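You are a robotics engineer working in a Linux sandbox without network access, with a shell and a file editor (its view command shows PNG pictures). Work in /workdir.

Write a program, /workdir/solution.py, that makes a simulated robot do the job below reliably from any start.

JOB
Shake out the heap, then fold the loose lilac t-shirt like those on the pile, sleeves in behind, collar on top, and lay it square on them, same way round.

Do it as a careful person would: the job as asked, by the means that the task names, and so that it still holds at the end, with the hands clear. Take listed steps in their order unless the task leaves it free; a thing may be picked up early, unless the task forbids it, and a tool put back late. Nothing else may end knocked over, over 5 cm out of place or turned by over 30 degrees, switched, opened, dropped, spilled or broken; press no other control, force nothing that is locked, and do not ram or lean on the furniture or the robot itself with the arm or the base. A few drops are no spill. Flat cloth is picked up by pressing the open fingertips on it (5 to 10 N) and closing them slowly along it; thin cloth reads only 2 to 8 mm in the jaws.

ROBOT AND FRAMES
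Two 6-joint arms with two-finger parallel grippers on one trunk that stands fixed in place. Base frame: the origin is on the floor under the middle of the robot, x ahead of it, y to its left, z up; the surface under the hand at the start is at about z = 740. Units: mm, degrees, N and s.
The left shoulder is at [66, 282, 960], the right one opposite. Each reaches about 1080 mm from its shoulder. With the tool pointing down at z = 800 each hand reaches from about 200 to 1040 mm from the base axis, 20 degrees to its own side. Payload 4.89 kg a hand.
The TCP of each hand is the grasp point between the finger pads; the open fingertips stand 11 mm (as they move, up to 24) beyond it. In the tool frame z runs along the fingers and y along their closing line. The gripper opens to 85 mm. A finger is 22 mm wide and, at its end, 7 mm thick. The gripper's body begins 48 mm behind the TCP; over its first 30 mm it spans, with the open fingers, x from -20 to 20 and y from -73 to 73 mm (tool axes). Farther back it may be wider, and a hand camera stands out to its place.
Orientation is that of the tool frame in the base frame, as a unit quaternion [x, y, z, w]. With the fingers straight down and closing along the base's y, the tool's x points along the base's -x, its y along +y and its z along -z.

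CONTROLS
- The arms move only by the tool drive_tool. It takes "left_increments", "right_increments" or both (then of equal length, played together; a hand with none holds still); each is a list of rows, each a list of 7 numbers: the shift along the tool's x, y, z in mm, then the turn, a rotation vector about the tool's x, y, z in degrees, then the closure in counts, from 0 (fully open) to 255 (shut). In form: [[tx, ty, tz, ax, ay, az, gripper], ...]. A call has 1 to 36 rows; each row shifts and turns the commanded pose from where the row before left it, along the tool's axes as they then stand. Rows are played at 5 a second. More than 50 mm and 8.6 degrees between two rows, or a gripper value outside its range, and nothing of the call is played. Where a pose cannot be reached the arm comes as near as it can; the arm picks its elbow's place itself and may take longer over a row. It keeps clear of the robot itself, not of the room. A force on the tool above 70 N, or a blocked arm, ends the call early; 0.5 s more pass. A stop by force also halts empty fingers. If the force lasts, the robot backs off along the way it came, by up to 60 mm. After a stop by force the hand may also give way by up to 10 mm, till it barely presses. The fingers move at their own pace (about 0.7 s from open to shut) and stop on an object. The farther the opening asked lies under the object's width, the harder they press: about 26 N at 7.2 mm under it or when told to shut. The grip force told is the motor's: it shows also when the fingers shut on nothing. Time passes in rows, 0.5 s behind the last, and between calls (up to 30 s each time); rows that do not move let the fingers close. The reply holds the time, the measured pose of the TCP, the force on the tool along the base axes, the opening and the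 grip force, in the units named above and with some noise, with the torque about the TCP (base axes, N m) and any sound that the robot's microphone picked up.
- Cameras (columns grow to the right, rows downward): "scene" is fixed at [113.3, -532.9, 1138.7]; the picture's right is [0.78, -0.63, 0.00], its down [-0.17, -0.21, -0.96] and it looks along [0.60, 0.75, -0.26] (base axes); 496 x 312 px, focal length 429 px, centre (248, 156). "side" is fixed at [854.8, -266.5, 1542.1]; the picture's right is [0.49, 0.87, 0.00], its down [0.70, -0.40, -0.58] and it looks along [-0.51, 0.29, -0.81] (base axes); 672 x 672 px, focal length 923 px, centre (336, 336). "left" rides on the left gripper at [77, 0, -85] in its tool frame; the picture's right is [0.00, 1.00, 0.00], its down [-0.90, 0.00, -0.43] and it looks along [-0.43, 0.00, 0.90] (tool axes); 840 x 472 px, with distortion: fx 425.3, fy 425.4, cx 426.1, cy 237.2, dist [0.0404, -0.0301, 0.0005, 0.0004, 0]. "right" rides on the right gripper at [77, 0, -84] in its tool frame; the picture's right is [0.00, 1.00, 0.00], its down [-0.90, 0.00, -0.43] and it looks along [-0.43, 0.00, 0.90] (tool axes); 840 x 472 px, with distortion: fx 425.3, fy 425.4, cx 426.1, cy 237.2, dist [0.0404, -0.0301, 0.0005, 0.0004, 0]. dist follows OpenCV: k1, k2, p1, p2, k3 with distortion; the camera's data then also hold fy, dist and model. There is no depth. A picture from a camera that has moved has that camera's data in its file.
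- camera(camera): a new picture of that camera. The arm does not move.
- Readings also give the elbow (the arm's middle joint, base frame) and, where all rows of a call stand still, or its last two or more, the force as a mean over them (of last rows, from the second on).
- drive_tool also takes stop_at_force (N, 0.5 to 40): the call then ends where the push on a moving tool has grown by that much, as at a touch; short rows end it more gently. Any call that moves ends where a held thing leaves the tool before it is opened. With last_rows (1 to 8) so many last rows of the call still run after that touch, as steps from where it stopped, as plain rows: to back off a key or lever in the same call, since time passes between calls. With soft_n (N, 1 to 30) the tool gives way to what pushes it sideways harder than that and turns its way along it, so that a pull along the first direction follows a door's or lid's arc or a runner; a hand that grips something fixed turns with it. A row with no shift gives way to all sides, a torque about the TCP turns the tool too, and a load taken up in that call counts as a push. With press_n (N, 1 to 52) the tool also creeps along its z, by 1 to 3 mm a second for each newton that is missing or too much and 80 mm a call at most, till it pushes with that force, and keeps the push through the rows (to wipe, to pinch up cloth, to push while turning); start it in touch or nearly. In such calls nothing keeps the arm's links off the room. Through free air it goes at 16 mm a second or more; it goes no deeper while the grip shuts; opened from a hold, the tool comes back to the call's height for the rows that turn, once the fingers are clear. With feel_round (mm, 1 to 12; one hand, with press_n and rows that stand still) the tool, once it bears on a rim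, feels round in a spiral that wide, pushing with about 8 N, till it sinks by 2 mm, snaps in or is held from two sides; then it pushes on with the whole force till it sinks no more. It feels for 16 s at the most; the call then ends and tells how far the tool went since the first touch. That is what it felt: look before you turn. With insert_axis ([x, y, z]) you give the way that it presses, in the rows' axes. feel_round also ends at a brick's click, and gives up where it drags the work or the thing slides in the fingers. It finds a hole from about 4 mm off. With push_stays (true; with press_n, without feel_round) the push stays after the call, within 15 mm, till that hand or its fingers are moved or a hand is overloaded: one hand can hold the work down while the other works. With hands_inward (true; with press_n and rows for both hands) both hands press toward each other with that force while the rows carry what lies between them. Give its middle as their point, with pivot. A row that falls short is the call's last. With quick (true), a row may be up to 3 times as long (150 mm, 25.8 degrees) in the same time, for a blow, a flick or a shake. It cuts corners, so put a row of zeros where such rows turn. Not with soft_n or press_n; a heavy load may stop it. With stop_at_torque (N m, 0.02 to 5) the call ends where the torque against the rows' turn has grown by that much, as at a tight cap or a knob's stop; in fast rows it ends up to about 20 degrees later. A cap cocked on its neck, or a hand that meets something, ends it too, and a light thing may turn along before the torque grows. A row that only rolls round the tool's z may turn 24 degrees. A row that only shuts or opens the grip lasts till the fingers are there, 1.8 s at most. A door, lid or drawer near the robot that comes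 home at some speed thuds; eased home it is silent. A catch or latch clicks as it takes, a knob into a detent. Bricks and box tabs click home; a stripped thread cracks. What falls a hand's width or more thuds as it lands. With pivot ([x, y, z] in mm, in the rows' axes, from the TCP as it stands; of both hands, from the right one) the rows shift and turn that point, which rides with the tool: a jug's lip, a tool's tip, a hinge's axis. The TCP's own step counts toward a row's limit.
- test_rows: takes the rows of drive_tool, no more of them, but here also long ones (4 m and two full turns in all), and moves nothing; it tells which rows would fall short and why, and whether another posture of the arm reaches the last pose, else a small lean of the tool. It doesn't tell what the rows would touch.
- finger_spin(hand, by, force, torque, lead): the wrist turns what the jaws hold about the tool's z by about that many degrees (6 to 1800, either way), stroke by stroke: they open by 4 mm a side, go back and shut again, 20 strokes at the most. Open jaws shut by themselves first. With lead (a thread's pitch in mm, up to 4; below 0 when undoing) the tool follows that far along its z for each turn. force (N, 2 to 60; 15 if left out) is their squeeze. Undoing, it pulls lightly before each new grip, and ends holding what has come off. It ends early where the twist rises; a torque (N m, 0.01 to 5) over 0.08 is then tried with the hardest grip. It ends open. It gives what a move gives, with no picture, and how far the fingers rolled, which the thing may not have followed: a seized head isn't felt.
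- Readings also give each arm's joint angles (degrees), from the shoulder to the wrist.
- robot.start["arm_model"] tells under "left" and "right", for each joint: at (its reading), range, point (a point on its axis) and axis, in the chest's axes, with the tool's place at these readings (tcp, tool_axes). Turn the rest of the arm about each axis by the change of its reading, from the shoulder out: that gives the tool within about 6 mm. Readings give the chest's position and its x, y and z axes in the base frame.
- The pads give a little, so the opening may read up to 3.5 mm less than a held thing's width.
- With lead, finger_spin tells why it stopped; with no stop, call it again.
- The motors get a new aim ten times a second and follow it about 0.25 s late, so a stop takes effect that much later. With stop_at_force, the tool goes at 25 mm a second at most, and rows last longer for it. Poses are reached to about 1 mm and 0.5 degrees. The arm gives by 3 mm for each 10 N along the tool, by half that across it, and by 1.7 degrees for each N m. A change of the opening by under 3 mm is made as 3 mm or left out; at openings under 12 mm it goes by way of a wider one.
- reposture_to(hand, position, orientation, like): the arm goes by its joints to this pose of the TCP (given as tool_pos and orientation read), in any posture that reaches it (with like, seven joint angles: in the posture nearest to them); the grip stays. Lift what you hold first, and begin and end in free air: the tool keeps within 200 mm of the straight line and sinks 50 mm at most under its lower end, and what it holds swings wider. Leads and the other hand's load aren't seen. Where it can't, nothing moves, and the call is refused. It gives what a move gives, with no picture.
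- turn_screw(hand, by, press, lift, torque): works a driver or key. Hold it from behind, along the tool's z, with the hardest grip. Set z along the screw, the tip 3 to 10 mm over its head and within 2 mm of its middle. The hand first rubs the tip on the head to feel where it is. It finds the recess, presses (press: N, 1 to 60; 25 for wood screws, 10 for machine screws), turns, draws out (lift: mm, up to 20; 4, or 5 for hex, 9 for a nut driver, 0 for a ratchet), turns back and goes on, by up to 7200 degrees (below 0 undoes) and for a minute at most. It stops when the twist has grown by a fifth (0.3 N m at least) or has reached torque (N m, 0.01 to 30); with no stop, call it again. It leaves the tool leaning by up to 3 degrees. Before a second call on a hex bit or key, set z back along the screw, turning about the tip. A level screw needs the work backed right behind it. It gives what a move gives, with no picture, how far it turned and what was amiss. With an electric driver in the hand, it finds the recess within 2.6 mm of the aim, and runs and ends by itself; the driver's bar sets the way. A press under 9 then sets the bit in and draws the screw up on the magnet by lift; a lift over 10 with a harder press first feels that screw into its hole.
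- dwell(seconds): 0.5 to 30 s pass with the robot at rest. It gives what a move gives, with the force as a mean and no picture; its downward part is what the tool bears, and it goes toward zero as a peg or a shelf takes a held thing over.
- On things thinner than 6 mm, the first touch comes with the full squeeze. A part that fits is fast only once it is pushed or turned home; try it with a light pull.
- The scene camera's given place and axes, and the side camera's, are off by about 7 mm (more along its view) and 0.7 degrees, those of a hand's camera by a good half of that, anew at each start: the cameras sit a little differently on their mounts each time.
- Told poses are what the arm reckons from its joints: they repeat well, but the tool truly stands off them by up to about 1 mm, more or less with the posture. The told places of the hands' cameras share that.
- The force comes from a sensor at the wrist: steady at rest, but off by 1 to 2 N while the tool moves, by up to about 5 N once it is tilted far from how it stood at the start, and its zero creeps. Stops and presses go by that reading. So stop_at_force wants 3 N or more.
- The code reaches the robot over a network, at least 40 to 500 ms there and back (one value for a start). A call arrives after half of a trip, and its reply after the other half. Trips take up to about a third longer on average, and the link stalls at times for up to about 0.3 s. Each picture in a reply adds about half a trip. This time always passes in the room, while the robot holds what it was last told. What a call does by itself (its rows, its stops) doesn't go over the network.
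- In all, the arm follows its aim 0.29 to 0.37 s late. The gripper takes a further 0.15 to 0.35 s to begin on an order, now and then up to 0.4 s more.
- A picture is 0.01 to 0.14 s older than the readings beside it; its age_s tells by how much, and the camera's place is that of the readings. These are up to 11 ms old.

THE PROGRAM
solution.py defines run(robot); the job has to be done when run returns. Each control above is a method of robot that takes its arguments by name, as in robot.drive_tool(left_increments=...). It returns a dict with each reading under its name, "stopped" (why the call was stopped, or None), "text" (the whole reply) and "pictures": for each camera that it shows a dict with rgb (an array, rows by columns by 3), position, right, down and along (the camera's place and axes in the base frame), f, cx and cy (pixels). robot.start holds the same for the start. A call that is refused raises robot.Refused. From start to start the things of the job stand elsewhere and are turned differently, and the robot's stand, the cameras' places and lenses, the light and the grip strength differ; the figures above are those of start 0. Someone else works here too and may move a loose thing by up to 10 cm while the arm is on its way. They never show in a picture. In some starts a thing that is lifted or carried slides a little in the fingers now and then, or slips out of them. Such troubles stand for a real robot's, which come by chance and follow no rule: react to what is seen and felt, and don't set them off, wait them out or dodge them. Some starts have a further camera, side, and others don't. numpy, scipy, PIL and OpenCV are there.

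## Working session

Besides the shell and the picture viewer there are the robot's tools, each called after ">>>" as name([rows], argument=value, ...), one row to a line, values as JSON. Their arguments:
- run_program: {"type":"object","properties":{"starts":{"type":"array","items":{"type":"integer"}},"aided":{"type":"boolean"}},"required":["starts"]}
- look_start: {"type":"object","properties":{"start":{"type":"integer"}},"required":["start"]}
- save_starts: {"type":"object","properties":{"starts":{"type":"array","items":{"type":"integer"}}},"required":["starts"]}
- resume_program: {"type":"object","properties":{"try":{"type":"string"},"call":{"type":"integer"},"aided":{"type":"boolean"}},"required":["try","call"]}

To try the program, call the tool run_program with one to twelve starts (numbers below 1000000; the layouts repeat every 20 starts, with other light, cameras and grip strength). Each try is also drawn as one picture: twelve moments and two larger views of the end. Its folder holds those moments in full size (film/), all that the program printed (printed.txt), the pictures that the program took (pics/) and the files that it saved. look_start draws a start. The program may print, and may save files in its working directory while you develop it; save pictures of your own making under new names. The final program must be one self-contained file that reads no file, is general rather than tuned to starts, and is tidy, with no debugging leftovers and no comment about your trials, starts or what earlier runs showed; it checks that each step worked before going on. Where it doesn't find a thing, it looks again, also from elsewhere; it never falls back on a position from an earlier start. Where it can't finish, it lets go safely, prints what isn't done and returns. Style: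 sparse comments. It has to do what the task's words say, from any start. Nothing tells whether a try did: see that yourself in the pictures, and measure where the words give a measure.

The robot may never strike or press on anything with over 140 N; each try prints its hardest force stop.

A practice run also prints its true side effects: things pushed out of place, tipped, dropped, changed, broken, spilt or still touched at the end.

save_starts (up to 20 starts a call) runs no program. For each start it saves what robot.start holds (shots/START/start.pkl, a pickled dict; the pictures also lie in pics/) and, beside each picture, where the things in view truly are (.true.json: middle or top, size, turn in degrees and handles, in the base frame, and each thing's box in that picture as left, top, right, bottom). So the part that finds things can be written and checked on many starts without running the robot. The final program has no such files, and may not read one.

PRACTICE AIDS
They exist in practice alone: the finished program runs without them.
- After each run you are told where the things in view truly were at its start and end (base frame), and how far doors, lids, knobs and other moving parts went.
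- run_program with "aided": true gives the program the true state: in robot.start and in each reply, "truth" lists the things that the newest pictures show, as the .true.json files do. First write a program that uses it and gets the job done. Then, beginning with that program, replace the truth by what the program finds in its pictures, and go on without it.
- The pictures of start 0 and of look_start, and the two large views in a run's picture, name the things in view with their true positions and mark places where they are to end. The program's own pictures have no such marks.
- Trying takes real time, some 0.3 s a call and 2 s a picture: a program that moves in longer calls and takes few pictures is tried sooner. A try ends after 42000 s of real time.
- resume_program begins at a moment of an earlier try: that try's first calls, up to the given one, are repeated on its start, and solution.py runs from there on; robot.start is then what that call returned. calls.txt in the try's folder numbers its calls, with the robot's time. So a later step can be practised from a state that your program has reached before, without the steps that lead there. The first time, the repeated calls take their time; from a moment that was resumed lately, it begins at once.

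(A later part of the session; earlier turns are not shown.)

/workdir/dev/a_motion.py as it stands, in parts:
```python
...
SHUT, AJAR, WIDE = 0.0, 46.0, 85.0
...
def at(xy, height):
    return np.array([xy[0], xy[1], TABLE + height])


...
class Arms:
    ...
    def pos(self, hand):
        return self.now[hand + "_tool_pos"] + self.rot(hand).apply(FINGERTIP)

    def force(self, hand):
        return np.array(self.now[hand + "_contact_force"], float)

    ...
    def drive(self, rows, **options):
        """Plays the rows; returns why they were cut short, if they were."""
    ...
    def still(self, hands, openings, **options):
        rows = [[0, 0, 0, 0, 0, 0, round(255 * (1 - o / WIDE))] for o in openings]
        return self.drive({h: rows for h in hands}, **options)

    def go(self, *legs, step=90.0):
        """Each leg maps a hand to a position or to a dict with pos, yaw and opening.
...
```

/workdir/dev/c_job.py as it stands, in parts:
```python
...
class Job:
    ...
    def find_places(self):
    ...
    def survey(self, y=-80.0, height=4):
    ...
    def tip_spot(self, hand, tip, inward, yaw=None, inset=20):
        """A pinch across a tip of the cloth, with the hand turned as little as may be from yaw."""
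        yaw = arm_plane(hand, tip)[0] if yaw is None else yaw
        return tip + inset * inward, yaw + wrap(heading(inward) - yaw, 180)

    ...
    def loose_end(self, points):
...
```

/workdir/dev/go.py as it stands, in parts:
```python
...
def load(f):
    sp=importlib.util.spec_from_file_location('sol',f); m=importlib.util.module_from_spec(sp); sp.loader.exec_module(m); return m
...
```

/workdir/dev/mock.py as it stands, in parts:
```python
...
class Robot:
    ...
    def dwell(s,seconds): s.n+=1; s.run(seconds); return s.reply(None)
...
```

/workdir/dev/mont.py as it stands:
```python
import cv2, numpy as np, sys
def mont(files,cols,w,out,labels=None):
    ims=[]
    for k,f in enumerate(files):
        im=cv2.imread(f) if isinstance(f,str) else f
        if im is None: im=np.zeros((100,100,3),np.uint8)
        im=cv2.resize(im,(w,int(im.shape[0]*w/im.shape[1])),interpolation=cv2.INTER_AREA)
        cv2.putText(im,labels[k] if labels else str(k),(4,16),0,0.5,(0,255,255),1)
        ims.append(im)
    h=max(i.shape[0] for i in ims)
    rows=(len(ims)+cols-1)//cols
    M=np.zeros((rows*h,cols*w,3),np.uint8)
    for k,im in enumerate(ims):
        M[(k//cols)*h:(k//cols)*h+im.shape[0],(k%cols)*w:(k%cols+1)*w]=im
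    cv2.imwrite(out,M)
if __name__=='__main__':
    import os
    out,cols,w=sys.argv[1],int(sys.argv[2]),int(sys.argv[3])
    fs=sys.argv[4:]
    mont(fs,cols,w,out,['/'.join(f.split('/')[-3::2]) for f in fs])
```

View /workdir/dev/m.png

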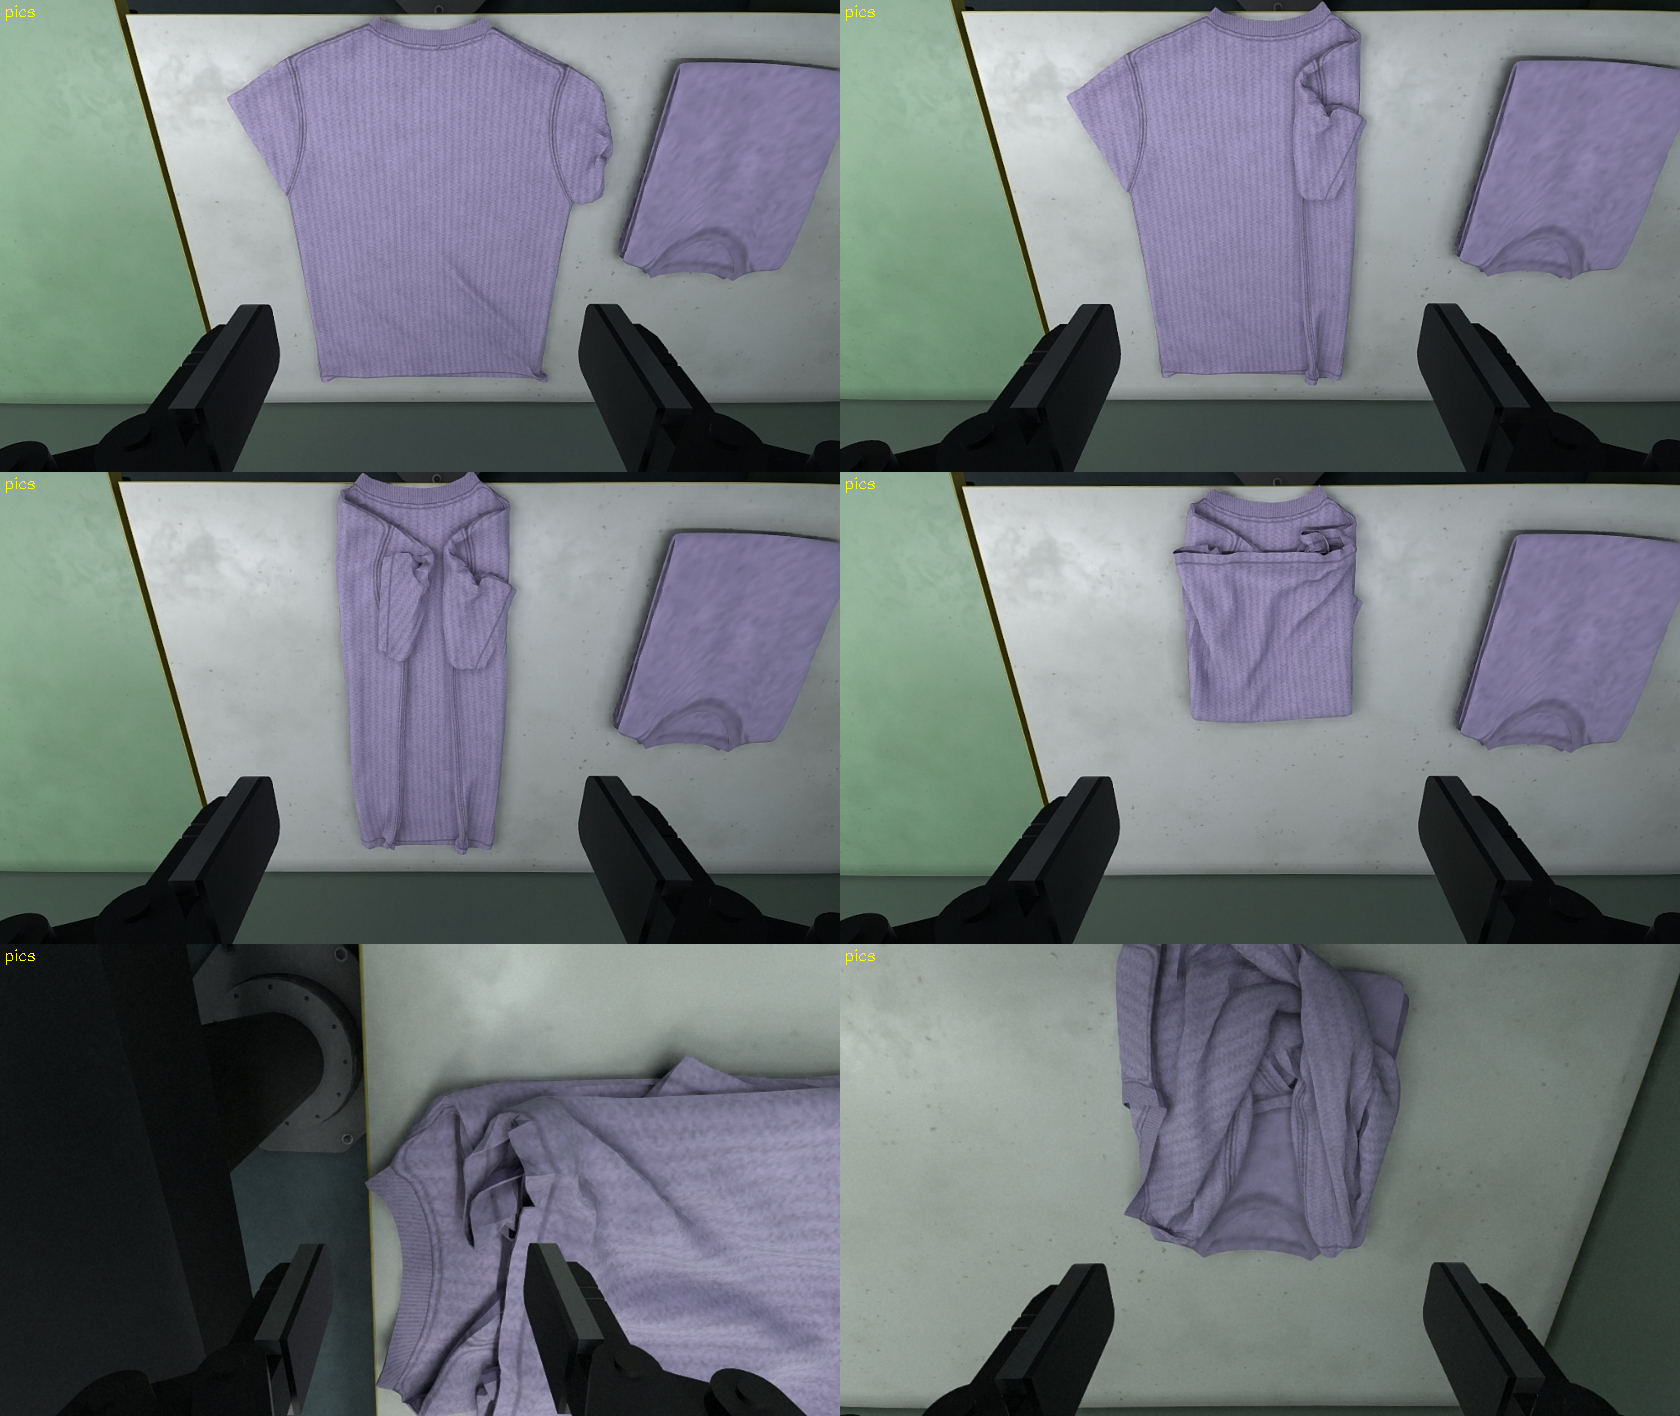

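View /workdir/runs/007_start0/film.png

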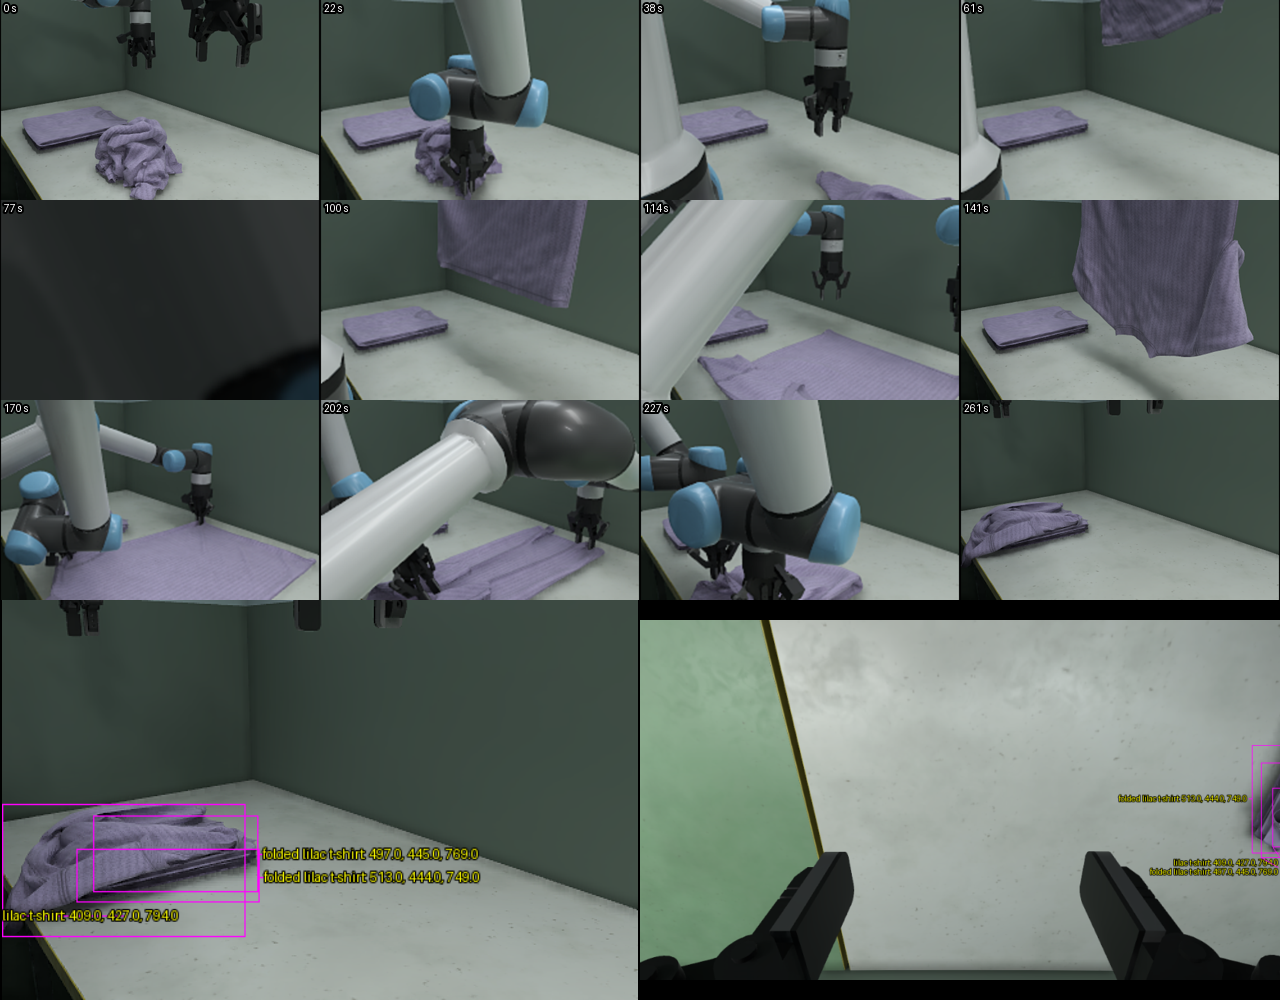

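```bash
cd /workdir/runs/007_start13; cat printed.txt | cut -c1-250 | sed -n '1,200p' | grep -v -e shift -e taut; ls pics | grep png | tr '\n' ' '
```

```text
key 8114 {'square_hem': True, 'cross': 'sh', 'overhang': 30}
6 t5 r18 survey 746 | truth [[406, 44, 744], [510, 71, 742], [419, -73, 752], [431, 112, 741]] neck [609.0, 21.0, 745.0] open 0.12 top 884.0
10 t12 r91 pressed | l [ 350. 501. 1320.] gap 85.1 F [-0.4 -0.1 -0.9] r [452. -72. 750.] gap 64.2 F [-0.3 0.4 0.5]
11 t20 r438 pinched | l [ 350. 501. 1320.] gap 85.1 F [-0.3 -0.3 -0.7] r [452. -72. 750.] gap 5.3 F [0. 0.1 1.8]
15 t33 r723 trail [559.4 -54.4] 780 | truth [[567, -55, 751], [491, -337, 755], [515, -536, 1044], [498, -301, 750]] neck [535.0, -412.0, 801.0] open 0.2 top 1071.0
18 t38 r841 pressed | l [562. -74. 742.] gap 46.4 F [-0.4 -0.3 -0.1] r [ 529. -541. 1050.] gap 4.9 F [-0.6 -0.5 -0.3]
19 t45 r1048 pinched | l [563. -74. 744.] gap 5.7 F [-1.2 -0.8 3.3] r [ 529. -541. 1050.] gap 4.9 F [-1. -0.5 0. ]
30 t69 r1569 survey 746 | truth [[359, 300, 742], [604, -43, 742], [315, -496, 755], [726, -4, 741]] neck [586.0, -337.0, 742.0] open 0.61 top 774.0
30 t69 r1569 corners [(None [ 327. -517.] 89 0.0) (None [ 573. -412.] 121 0.0) (None [ 663. -304.] 126 0.0) (sleeve [734.   8.] 108 1.2) (None [641.  42.] 122 0.0) (None [342. 288.] 69 0.0) (None [ 297. -369.] 125 0.0)]
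35 t78 r1629 pressed | l [719. 3. 741.] gap 46.4 F [ 0.5 -0.1 0.5] r [ 332. -486. 765.] gap 46.4 F [-0.3 -0.3 0.1]
36 t85 r1810 pinched | l [720. 3. 743.] gap 4.2 F [0.1 0.3 3.7] r [ 332. -486. 765.] gap 2.3 F [-0.5 -0.5 -0.1]
47 t108 r2329 survey 746 | truth [[827, 188, 743], [830, -292, 743], [337, -421, 756], [351, 279, 747]] neck [460.0, -82.0, 750.0] open 0.77 top 765.0
47 t108 r2330 corners [(None [ 335. -434.] 105 0.0) (None [ 453. -360.] 104 -0.1) (hem [ 834. -295.] 101 1.3) (hem [831. 171.] 91 1.0) (None [443. 219.] 108 -0.0) (None [342. 289.] 61 0.0)]
52 t116 r2394 pressed | l [822. 160. 742.] gap 46.4 F [-0.5 0.1 -0.7] r [ 823. -275. 745.] gap 46.0 F [-0.2 0.2 1.3]
53 t127 r2688 pinched | l [821. 159. 743.] gap 2.7 F [-1.2 -0.7 2.1] r [ 823. -275. 746.] gap 3.4 F [-0.4 0.8 2.2]
58 t138 r2922 hem hold 468 | truth [[556, 179, 1516], [556, -296, 1506], [581, -295, 927], [580, 145, 963]] neck [548.0, -46.0, 853.0] open 0.1 top 1522.0
64 t151 r3147 survey 746 | truth [[933, 216, 742], [920, -259, 747], [349, -291, 747], [391, 313, 750]] neck [265.0, -17.0, 742.0] open 0.94 top 775.0
64 t151 r3147 flat [254. -30.] 0 668 [2. 1.] 0.0235 [-59. 213. 293. 343. 315. 241. 239. 237. 237. 235. 235. 239.] [ -73. -227. -295. -279. -259. -235. -235. -237. -237. -237. -235. -235.]
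69 t160 r3216 pressed | l [902. 199. 741.] gap 46.0 F [-0.7 -0.8 0.3] r [370. 248. 747.] gap 46.4 F [ 0.7 -1.7 1. ]
70 t167 r3404 pinched | l [902. 198. 743.] gap 5.7 F [-1. -0.1 3.7] r [371. 248. 748.] gap 4.2 F [ 0.6 -1.5 3.1]
75 t175 r3591 survey 746 | truth [[928, 40, 754], [922, -248, 747], [356, -290, 747], [374, 77, 760]] neck [264.0, -17.0, 742.0] open 0.7 top 779.0
75 t175 r3591 half [ 85. 123. 129. 127. 131. 135. 141. 143. 145. 145. 145. 145.] [ -79. -223. -291. -275. -253. -227. -225. -225. -227. -225. -225. -225.]
80 t185 r3701 pressed | l [ 371. -302. 747.] gap 46.4 F [-2. -0.4 5.5] r [ 898. -237. 743.] gap 46.0 F [ 0.3 -0.5 1. ]
81 t195 r4206 pinched | l [ 372. -303. 750.] gap 5.3 F [ 0.7 -0.2 10. ] r [ 898. -237. 744.] gap 4.6 F [-0.3 0.3 2.9]
86 t204 r4786 survey 746 | truth [[926, 33, 754], [919, -117, 762], [349, -86, 758], [373, 75, 760]] neck [262.0, -17.0, 742.0] open 0.56 top 779.0
86 t204 r4786 strip {l:[375.8 149.2] r:[435.8 148.4]} [-35. 141. 145. 141. 144. 148. 148. 146. 146. 145.] [ -55. -141. -143. -143. -145. -146. -148. -148. -146. -146.]
91 t212 r4906 pressed | l [276. 69. 748.] gap 50.2 F [-0.1 0. -0.6] r [ 290. -160. 747.] gap 50.2 F [-0.3 0.1 1. ]
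   REFUSED 92 the controller broke the call off; the robot may have moved
93 t220 r5515 pinched | l [276. 69. 748.] gap 4.9 F [-0.3 -0.6 1.3] r [ 290. -160. 748.] gap 4.9 F [-0.5 0.9 1.5]
95 t223 r5602 across 439 459 322 229 | l [ 330. 71. 1112.] gap 4.2 F [-0.3 -0.6 -0.9] r [ 336. -158. 1112.] gap 4.9 F [-0.1 0. 0.6]
100 t231 r5780 survey 746 | truth [[740, 21, 750], [735, -115, 752], [655, -126, 756], [608, 55, 749]] neck [756.0, -1.0, 750.0] open 0.28 top 787.0
100 t231 r5780 packet 346 [147. 147. 146. 147. 148. 146. 145. -28.] [ -94. -149. -146. -147. -148. -146. -145. -74.] 0.0756
105 t238 r5833 pressed | l [745. 86. 752.] gap 56.2 F [-0.5 -0.7 -0.1] r [ 749. -158. 755.] gap 55.9 F [ 0.1 -0.3 0.8]
106 t245 r6024 pinched | l [744. 86. 753.] gap 7.6 F [ 0.1 -0.6 0.4] r [ 749. -158. 755.] gap 5.7 F [-0.2 -0.5 1. ]
107 t251 r6194 hanging 311 245 0 | l [ 332. 615. 1132.] gap 4.2 F [ 0.4 -0.5 -1.5] r [ 323. 381. 1131.] gap 3.4 F [ 0.5 -0.7 0.3]
112 t257 r6316 inspect | truth [[543, 279, 748], [428, 206, 757], [383, 392, 794], [453, 592, 797]] neck [270.0, 538.0, 790.0] open 0.35 top 843.0
000_left.png 000_right.png 000_scene.png 000_side.png 002_left.png 003_right.png 006_left.png 007_right.png 009_right.png 019_left.png 038_left.png 040_right.png 042_left.png 043_right.png 062_left.png 063_right.png 065_left.png 066_right.png 078_scene.png 083_left.png 084_right.png 087_left.png 088_right.png 096_left.png 098_right.png 100_right.png 101_left.png 109_left.png 110_right.png 113_left.png 114_right.png 121_left.png 126_left.png 127_right.png 129_left.png 130_right.png 136_scene.png 140_left.png 
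```

```bash
cd /workdir/runs/007_start4; cat printed.txt | cut -c1-250 | sed -n '1,200p' | grep -v -e shift -e taut; ls pics | grep png | tr '\n' ' '
```

```text
key 10153 {'square_hem': True, 'cross': 'hem'}
6 t5 r16 survey 748 | truth [[406, 45, 744], [510, 71, 742], [419, -73, 752], [431, 112, 741]] neck [609.0, 21.0, 745.0] open 0.12 top 884.0
10 t10 r56 pressed | l [ 350. 513. 1320.] gap 85.0 F [-0.3 -0.2 -0.6] r [448. -67. 750.] gap 64.4 F [-0.8 0.9 -0.6]
11 t18 r425 pinched | l [ 350. 513. 1320.] gap 85.0 F [-0.6 0.3 -0.3] r [447. -67. 751.] gap 4.9 F [-0.4 0.8 0.2]
15 t32 r742 trail [588.6 -71.8] 765 | truth [[604, -77, 748], [544, -340, 752], [517, -536, 1046], [518, -269, 741]] neck [484.0, -523.0, 761.0] open 0.2 top 1073.0
18 t37 r849 pressed | l [590. -92. 743.] gap 46.5 F [0. 0.1 0.2] r [ 534. -539. 1051.] gap 4.5 F [ 0.3 0.4 -1.3]
19 t48 r1133 pinched | l [590. -92. 743.] gap 4.5 F [0. 0.1 1.9] r [ 534. -539. 1051.] gap 4.5 F [ 0.2 0.3 -1.4]
30 t72 r1640 survey 748 | truth [[345, 302, 754], [569, -29, 746], [312, -479, 753], [723, -3, 741]] neck [601.0, -337.0, 742.0] open 0.61 top 771.0
30 t72 r1640 corners [(None [ 337. -492.] 98 0.4) (None [ 558. -398.] 123 0.0) (None [ 672. -291.] 131 0.0) (None [735.  21.] 120 0.5) (None [333. 310.] 82 0.0) (None [ 298. -345.] 123 0.0)]
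34 t77 r1686 pressed | l [ 352. 515. 1320.] gap 85.0 F [ 0.1 -0.3 0.2] r [ 367. -422. 751.] gap 64.0 F [ 0.3 0.3 -0.5]
35 t88 r1932 pinched | l [ 352. 515. 1320.] gap 85.0 F [ 0.2 0.3 -0.2] r [ 367. -422. 751.] gap 3.5 F [ 0.1 0.4 -0.1]
39 t102 r2310 trail [456.8 -90.5] 749 | truth [[467, -97, 758], [562, -285, 770], [583, -543, 1007], [556, -260, 741]] neck [538.0, -536.0, 747.0] open 0.2 top 1060.0
42 t108 r2485 pressed | l [ 458. -110. 743.] gap 46.5 F [0. 0.3 0.1] r [ 530. -540. 1050.] gap 2.1 F [ 0. 0.6 -1.4]
43 t115 r2706 pinched | l [ 458. -110. 743.] gap 3.8 F [0.1 0.1 0.4] r [ 530. -540. 1050.] gap 2.1 F [ 0. 0.3 -1.5]
53 t137 r3346 survey 748 | truth [[336, 286, 759], [595, -39, 752], [412, -393, 768], [729, -2, 741]] neck [617.0, -339.0, 742.0] open 0.58 top 779.0
53 t137 r3346 corners [(None [ 329. -424.] 105 -0.1) (None [ 581. -405.] 127 0.0) (None [ 676. -287.] 125 0.0) (sleeve [737.  23.] 112 1.1) (None [641.  61.] 118 0.0) (None [334. 292.] 62 0.0)]
58 t144 r3415 pressed | l [721. 5. 743.] gap 46.5 F [-0.3 0.2 0.5] r [ 345. -409. 746.] gap 46.5 F [-0.1 0.7 1.5]
   REFUSED 59 the controller broke the call off; the robot may have moved
60 t156 r4076 pinched | l [722. 5. 744.] gap 3.1 F [-0.4 0. 0.7] r [ 346. -409. 747.] gap 6.3 F [ 1.2 -0.1 2.4]
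70 t176 r5063 survey 748 | truth [[824, 146, 742], [787, -305, 742], [359, -276, 767], [364, 256, 751]] neck [487.0, -95.0, 746.0] open 0.7 top 778.0
70 t176 r5063 corners [(None [ 326. -359.] 111 -0.5) (None [ 419. -371.] 84 0.0) (hem [ 803. -302.] 108 0.7) (hem [828. 152.] 78 1.3) (None [431. 210.] 118 0.0) (None [342. 275.] 65 0.0)]
75 t185 r5389 pressed | l [815. 132. 743.] gap 46.5 F [-0.4 -0.2 0.5] r [ 785. -292. 742.] gap 46.5 F [ 0.2 0.2 -0.5]
76 t195 r5653 pinched | l [815. 132. 743.] gap 1.8 F [-0.4 -0.1 0.7] r [ 784. -292. 743.] gap 4.5 F [-0.5 0.3 2.1]
81 t206 r5856 hem hold 468 | truth [[552, 180, 1506], [549, -315, 1513], [513, -314, 962], [566, 131, 942]] neck [539.0, -119.0, 865.0] open 0.08 top 1530.0
87 t218 r6043 survey 748 | truth [[925, 203, 742], [923, -263, 748], [373, -261, 759], [357, 196, 747]] neck [275.0, -74.0, 745.0] open 0.91 top 774.0
87 t218 r6043 flat [265.4 -68.7] 2.85 665 [0.8 0.4] 0.0175 [ 82. 221. 304. 281. 262. 241. 240. 239. 238. 237. 238. 243.] [ -96. -232. -271. -262. -244. -238. -239. -240. -239. -238. -239. -237.]
92 t227 r6116 pressed | l [895. 184. 743.] gap 45.8 F [-0.4 0.5 0.6] r [366. 231. 747.] gap 46.5 F [-0.4 1.2 4. ]
93 t238 r6352 pinched | l [894. 183. 743.] gap 3.8 F [-0.7 -0.3 0.6] r [367. 231. 749.] gap 2.8 F [0.3 2.4 8.4]
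98 t246 r6504 survey 748 | truth [[927, 51, 758], [917, -248, 748], [367, -253, 758], [352, 3, 752]] neck [268.0, -63.0, 742.0] open 0.72 top 774.0
98 t246 r6504 half [ 92. 147. 148. 147. 146. 151. 155. 156. 157. 158. 159. 162.] [ -76. -219. -260. -253. -234. -225. -224. -225. -224. -221. -222. -219.]
103 t255 r6586 pressed | l [ 392. -313. 748.] gap 46.5 F [-1.7 -1.3 2.6] r [ 917. -251. 742.] gap 45.8 F [0.1 0.4 0.4]
104 t262 r6758 pinched | l [ 392. -312. 750.] gap 6.3 F [-1.1 -0.8 4.2] r [ 917. -250. 743.] gap 4.9 F [0.7 1. 3. ]
109 t270 r6885 survey 748 | truth [[927, 31, 759], [907, -95, 764], [354, -66, 765], [352, -1, 752]] neck [267.0, -65.0, 744.0] open 0.54 top 777.0
109 t270 r6885 strip {l:[337.1 142.8] r:[325.1 143.1]} [ 78. 135. 137. 136. 141. 142. 142. 141. 140. 141.] [ -90. -133. -134. -139. -141. -142. -141. -140. -138. -139.]
114 t276 r6926 pressed | l [921. 74. 746.] gap 50.0 F [-0.2 -0.4 2.3] r [ 913. -152. 745.] gap 50.0 F [0.4 0.9 0.1]
115 t279 r6971 pinched | l [921. 74. 746.] gap 2.4 F [-1.2 -0.8 2. ] r [ 913. -152. 746.] gap 2.4 F [0.3 0.4 0.5]
115 t279 r6971 across -8.7 680 287 226 | l [921. 74. 746.] gap 2.4 F [-1.2 -0.8 2. ] r [ 913. -152. 746.] gap 2.4 F [0.3 0.4 0.5]
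120 t287 r7146 survey 748 | truth [[336, -11, 763], [366, -133, 750], [366, -63, 759], [367, 5, 749]] neck [282.0, -59.0, 742.0] open 0.28 top 790.0
QUIT
000_left.png 000_right.png 000_scene.png 000_side.png 002_left.png 003_right.png 005_left.png 007_right.png 009_right.png 020_left.png 039_left.png 040_right.png 043_right.png 053_left.png 071_left.png 072_right.png 075_left.png 076_right.png 092_left.png 093_right.png 095_left.png 096_right.png 108_scene.png 113_left.png 114_right.png 116_left.png 117_right.png 125_left.png 126_right.png 129_right.png 130_left.png 138_left.png 139_right.png 141_left.png 142_right.png 150_left.png 151_right.png 
```

```bash
cd /workdir/runs/007_start13; python3 ../../dev/mont.py /workdir/dev/m.png 2 840 pics/040_right.png pics/063_right.png pics/084_right.png pics/110_right.png pics/127_right.png pics/129_left.png pics/136_scene.png pics/140_left.png; sed -n '/^108/,$p' calls.txt; python3 - <<'E'
import json,glob
for f in sorted(glob.glob('/workdir/shots/0/*.true.json')+glob.glob('/workdir/shots/0/pics/*.true.json'))[:1]:
    print(f); print(json.dumps(json.load(open(f)),indent=0).replace('\n',' ')[:3000])
E
```

```text
108 252.6 s drive_tool
109 254.3 s drive_tool
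110 256.7 s drive_tool
111 257.0 s camera
/workdir/shots/0/pics/000_left.true.json
{ "time_s": 0.0, "things": [ { "name": "lilac t-shirt", "centre": [ 500.0, 52.0, 784.0 ], "corners": [ [ 409.0, 123.0, 743.0 ], [ 434.0, -93.0, 747.0 ], [ 609.0, -19.0, 750.0 ], [ 563.0, 128.0, 802.0 ] ], "top_z": 884.0, "own_corners": [ [ 406.0, 44.0, 744.0 ], [ 510.0, 71.0, 742.0 ], [ 419.0, -73.0, 752.0 ], [ 431.0, 112.0, 741.0 ] ], "lies_open": 0.12, "neck": [ 609.0, 21.0, 745.0 ], "box": [ -2, -6, 39, 3 ] }, { "name": "folded lilac t-shirt", "centre": [ 497.0, 445.0, 769.0 ], "size": [ 286.0, 372.0, 20.0 ], "yaw": -93.0, "tilt": 0, "foot_top_z": [ 760.0, 779.0 ], "box": [ 401, -7, 859, 110 ] }, { "name": "folded lilac t-shirt", "centre": [ 513.0, 444.0, 749.0 ], "size": [ 286.0, 372.0, 20.0 ], "yaw": -96.0, "tilt": 0, "foot_top_z": [ 736.0, 762.0 ], "box": [ 446, 60, 809, 118 ] } ] }
```

View /workdir/dev/m.png

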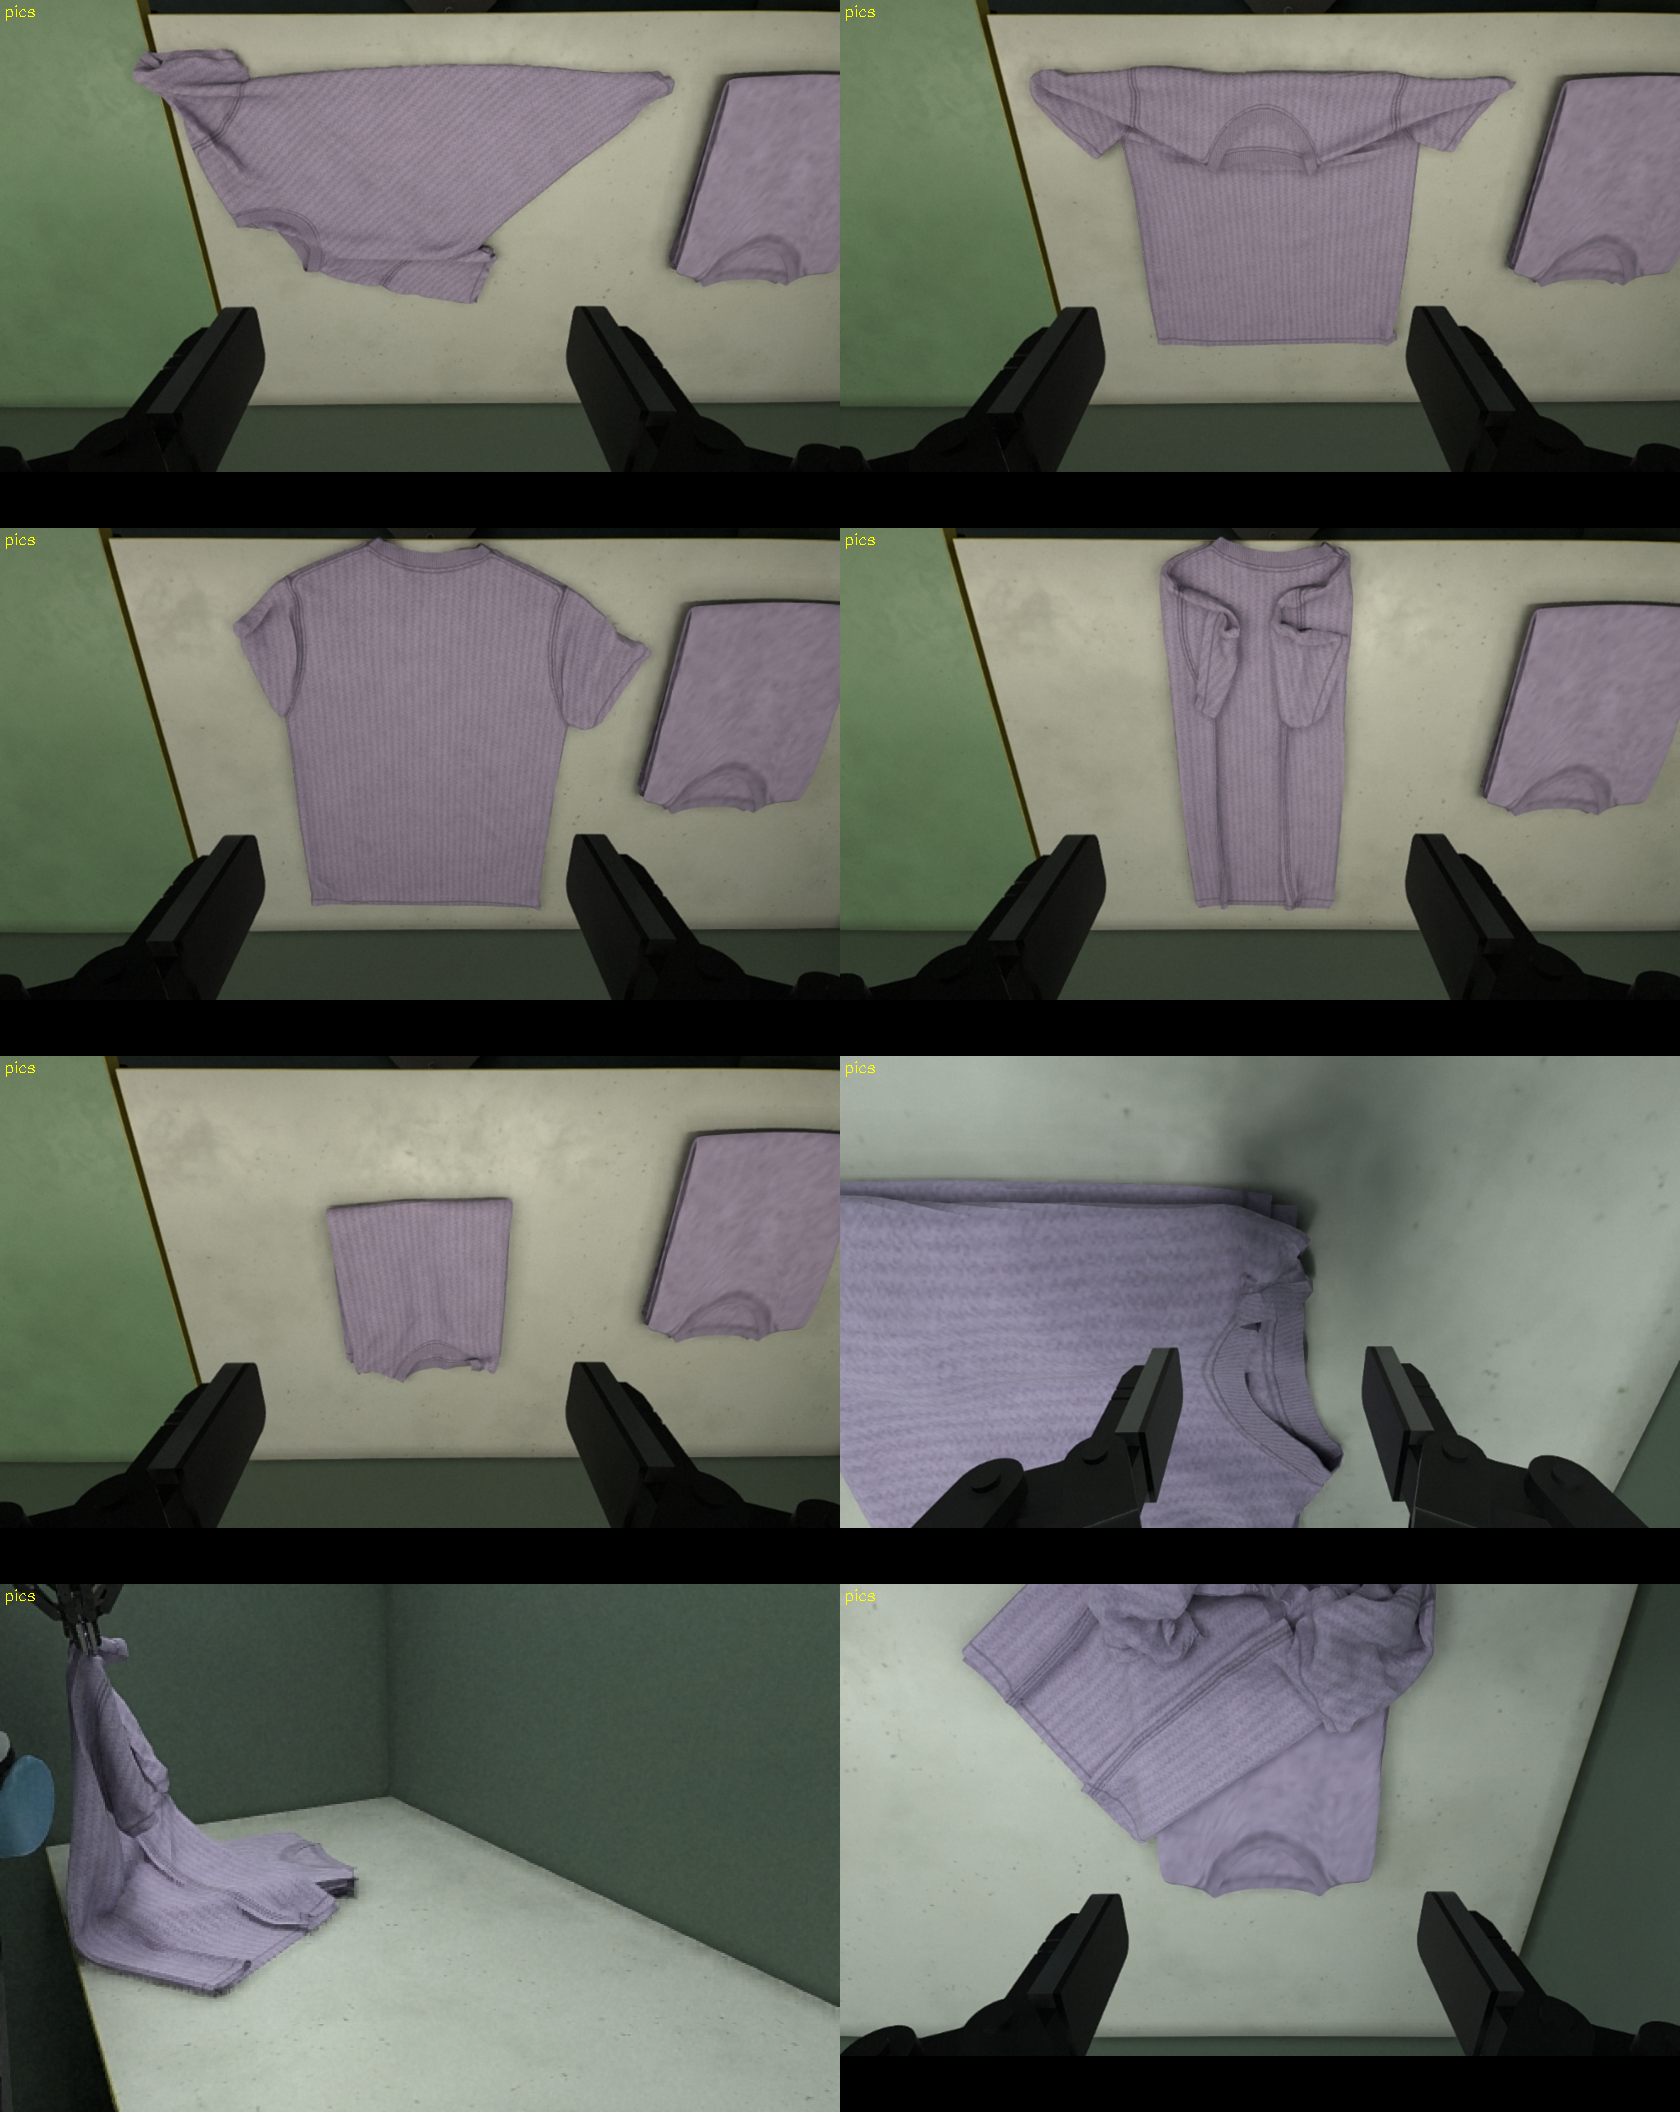

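```bash
cd /workdir; for s in 0 13 4; do sed -n 1,12p runs/007_start$s/calls.txt | tr '\n' ';'; echo; done
python3 - <<'E'
import re,glob
for d in sorted(glob.glob('/workdir/runs/007_start*')):
    L=open(d+'/printed.txt').read().split('\n')
    out=[]
    for a,b in zip(L,L[1:]):
        if ' pressed ' in a and ' pinched ' in b:
            t=lambda s:[float(x) for x in re.match(r'\d+ t(\d+) r(\d+)',s).groups()]
            g=re.findall(r'gap ([\d.]+)',b)
            out.append('%d/%d(%s)'%(t(b)[0]-t(a)[0],t(b)[1]-t(a)[1],','.join(x for x in g if float(x)<20)))
    print(d[-8:],' '.join(out))
E
grep -n -i -A3 "pinch" runs/006_start0/printed.txt | head -60; cat dev/p4.py | head -60
```

```text
1 2.0 s drive_tool;2 2.2 s camera;3 2.5 s camera;4 4.8 s drive_tool;5 5.0 s camera;6 5.3 s camera;7 8.4 s drive_tool;8 8.5 s camera;9 10.2 s drive_tool;10 11.6 s drive_tool;11 22.4 s drive_tool;12 26.6 s drive_tool;
1 2.0 s drive_tool;2 2.2 s camera;3 2.6 s camera;4 5.2 s drive_tool;5 5.4 s camera;6 6.0 s camera;7 8.9 s drive_tool;8 9.2 s camera;9 10.8 s drive_tool;10 12.3 s drive_tool;11 19.7 s drive_tool;12 23.9 s drive_tool;
1 2.9 s drive_tool;2 3.0 s camera;3 3.4 s camera;4 5.0 s drive_tool;5 5.1 s camera;6 5.3 s camera;7 7.5 s drive_tool;8 7.6 s camera;9 9.1 s drive_tool;10 10.5 s drive_tool;11 18.3 s drive_tool;12 22.4 s drive_tool;
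7_start0 10/465(6.4) 7/182(4.0,4.8) 11/301(4.0,2.8) 11/302(4.0,3.2) 11/276(4.8,4.8) 7/347(3.2,4.8) 7/188(2.0,2.8)
7_start1 8/354(4.3) 8/234(4.3,4.3) 11/307(4.3,2.0) 11/280(3.9,0.0) 2/16(0.0) 11/301(2.7,0.0) 11/470(3.5) 7/184(4.3,2.3) 7/141(2.7,0.0)
_start13 8/347(5.3) 7/207(5.7,4.9) 7/181(4.2,2.3) 11/294(2.7,3.4) 7/188(5.7,4.2) 10/505(5.3,4.6) 7/191(7.6,5.7)
_start16 8/298(0.0) 11/260(5.3) 3/94(8.3) 11/336(5.3) 8/200(2.7) 10/325(4.4)
7_start4 8/369(4.9) 11/284(4.5,4.5) 11/246(3.5) 7/221(3.8,2.1) 10/264(1.8,4.5) 11/236(3.8,2.8) 7/172(6.3,4.9) 3/45(2.4,2.4)
7_start7 8/305(4.4) 11/269(3.2) 11/325(4.4,3.2) 2/6(0.0) 2/3(0.0) 3/5(0.0) 2/7(0.0) 11/364(4.8,4.8) 7/363(4.8,2.3) 12/254(3.7,3.7) 7/156(2.8,2.8) 11/200(5.5,4.4)

import time
SIDE = {"left": 1, "right": -1}
def rows_of(a, h, way):
    p, r = a.pos(h), a.rot(h); rows = []
    for q, s in way:
        q = np.array(q, float)
        rows.append([*map(float, r.inv().apply(q - p)), *map(float, (r.inv() * s).as_rotvec(degrees=True)), 0]); p, r = q, s
    return rows

def run(robot):
    a = Arms(robot); t0 = time.time()
    print('real start', t0)
    a.go({'left': ([450, 450, 1200], ori(0, 0), 0), 'right': ([600, -300, 1000], ori(0, 0), 0)}, step=90, turn=16, quick=True)
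    first = True
    for yaw, pitch in ((0, 0), (0, -20), (90, 0), (-90, 0), (-150, 0), (150, 0), (0, 20)):
        for y in (-520, -420, -330, -250, -150, 0):
            o = ori(0, pitch) * Rot.from_euler('z', -yaw, degrees=True)
            way = [([600, y, 900], Rot.from_rotvec((o * DOWN.inv()).as_rotvec() / 2) * DOWN), ([520, y, 770], o)] + [([500 - 10 * i, y, 770], o) for i in range(32)]
            r = robot.test_rows(right_increments=rows_of(a, 'right', way))
            if first: print(r.keys()); first = False
            print('yaw', yaw, 'pitch', pitch, 'y', y, '|', r['text'][:330].replace('\n', ' / '))
    print('real', time.time() - t0)
    def log(s):
        print(s, a.last['clock'], 'real', round(time.time() - t0), a.pos('right').round(1), a.gap('right'), a.force('right'), a.pos('left').round(1), a.gap('left'), a.force('left'), a.last['stopped'], flush=True)
    Z = [0] * 6
    spots = {'right': [750, -330], 'left': [850, 200]}
    def trial(name, hands, opening, rows, z=757, pitch=0, **opts):
        a.go({h: ([*spots[h], 830], ori(0, pitch), opening) for h in hands}, step=90, turn=16, quick=True)
        a.go({h: ([*spots[h], z], ori(0, pitch), opening) for h in hands}, step=35)
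        log(name + ' low')
        try:
            for rr in rows:
                a.last = robot.drive_tool(**{h + '_increments': rr for h in hands}, **opts)
                log(name + ' call')
        except robot.Refused as e:
            print('refused', e)
        for h in hands: a.grip[h] = 255
        a.go({h: (a.pos(h) + [0, 0, 40],) for h in hands})
    R = ['right']; B = ['left', 'right']
    trial('one row', R, 0, [[Z + [0], Z + [255]]], press_n=7)
    print(a.last['text'])
    trial('split', R, 0, [[Z + [0]] * 3, [Z + [255]]], press_n=7)
    trial('three', R, 0, [[Z + [0]] * 3 + [Z + [85], Z + [170], Z + [255]]], press_n=7)
    trial('half', R, 100, [[Z + [100]] * 3 + [Z + [255]]], z=766, press_n=7)
    trial('half split', R, 100, [[Z + [100]] * 3, [Z + [180]], [Z + [255]]], z=766, press_n=7)
    trial('both half', B, 100, [[Z + [100]] * 3 + [Z + [255]]], z=766, press_n=7)
    trial('both half 3', B, 100, [[Z + [100]] * 3 + [Z + [150], Z + [200], Z + [255]]], z=766, press_n=7)
    trial('both moving', B, 100, [[Z + [100]] * 3 + [[0.3 * (-1) ** i, 0, 0, 0, 0, 0, int(g)] for i, g in enumerate(np.linspace(120, 255, 8))] + [Z + [255]]], z=766, press_n=7)
    trial('tilt', R, 100, [[Z + [100]] * 3, [Z + [255]]], z=770, pitch=25, press_n=7)
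    for g in (0, 50, 100, 140, 180, 220, 255):
        trial('height %d' % g, R, g, [[Z + [g]] * 6], z=756 + 12 * min(1, g / 150), press_n=7)
```

```bash
cd /workdir/dev; cat > x1.py <<'E'


import time
def run(robot):
    t0 = time.time()
    print('real start', t0, robot.start['clock'], flush=True)
    if robot.start['clock'] > 1:
        robot.dwell(seconds=1); time.sleep(20); print('real end', time.time()); return
    key = int(abs(robot.start['left_tool_pos'][0]) * 10 + abs(robot.start['right_tool_pos'][1]) * 10)
    k = [10153, 9270, 9085, 9015, 8165, 8114].index(key)
    job = Job(robot); a = job.arms; job.find_places()
    points = job.survey()
    tip, inward = job.loose_end(points)
    place, yaw = job.tip_spot('right', tip, inward, inset=24)
    def log(*s):
        print('%s t%.1f r%.0f' % (' '.join(map(str, s)), a.now['clock'], time.time() - t0), a.pos('right').round(1), a.now['right_finger_gap'], a.now['right_grasp_force'], a.force('right'), a.now['stopped'], flush=True)
    def close(v, op):
        c = lambda o: round(255 * (1 - o / WIDE))
        ramp = list(np.linspace(op, 0, 7)[1:]) + [0, 0]
        if v == 'A':
            a.still(['right'], [0])
        if v == 'B':
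            a.drive({'right': [[0.2 * (-1) ** i, 0, 0, 0, 0, 0, c(o)] for i, o in enumerate(ramp)]})
        if v == 'C':
            a.drive({'right': [[0.2 * (-1) ** i, 0, 0, 0, 0, 0, c(o)] for i, o in enumerate(ramp)]}, press_n=7)
        if v == 'D':
            a.drive({'right': [[0, 0, -0.25, 0, 0, 0, c(o)] for i, o in enumerate(ramp)]})
        if v == 'E':
            a.drive({'right': [[0, 0, -0.25, 0, 0, 0, 255] for i in range(5)]})
        if v == 'F':
            a.still(['right'], [0], press_n=7)
        log('closed', v)
        print('   ', a.now['text'][:420].replace('\n', ' / '))
    order = ['ABC', 'BDF', 'CEA', 'DFB', 'EAD', 'FCE'][k]
    for n, v in enumerate(order):
        op = 50
        a.go({'right': dict(pos=at(place, 50), yaw=yaw, opening=op)}, {'right': at(place, 8 if n == 0 else 5), 'step': 45}, step=110)
        log('low')
        a.still(['right'], [op] * 5, press_n=8); log('pressed')
        close(v, op)
        place = place - inward * 70
        a.go({'right': a.pos('right') + [0, 0, 60]}, {'right': at(place, 14)}, step=48); log('dragged')
        a.still(['right'], [op]); log('opened')
    mid = points.mean(0)
    if k < 3:
        a.go({'right': at(place, 220)}, {'right': at(mid, 200)}, {'right': at(mid, 50), 'step': 45}); log('heap')
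        for i in range(3):
            a.still(['right'], [50] * 5, press_n=8); log('heap press')
    print('real end', time.time())
E
cat a_motion.py b_vision.py c_job.py x1.py > ../solution.py
```

```text
(no output)
```

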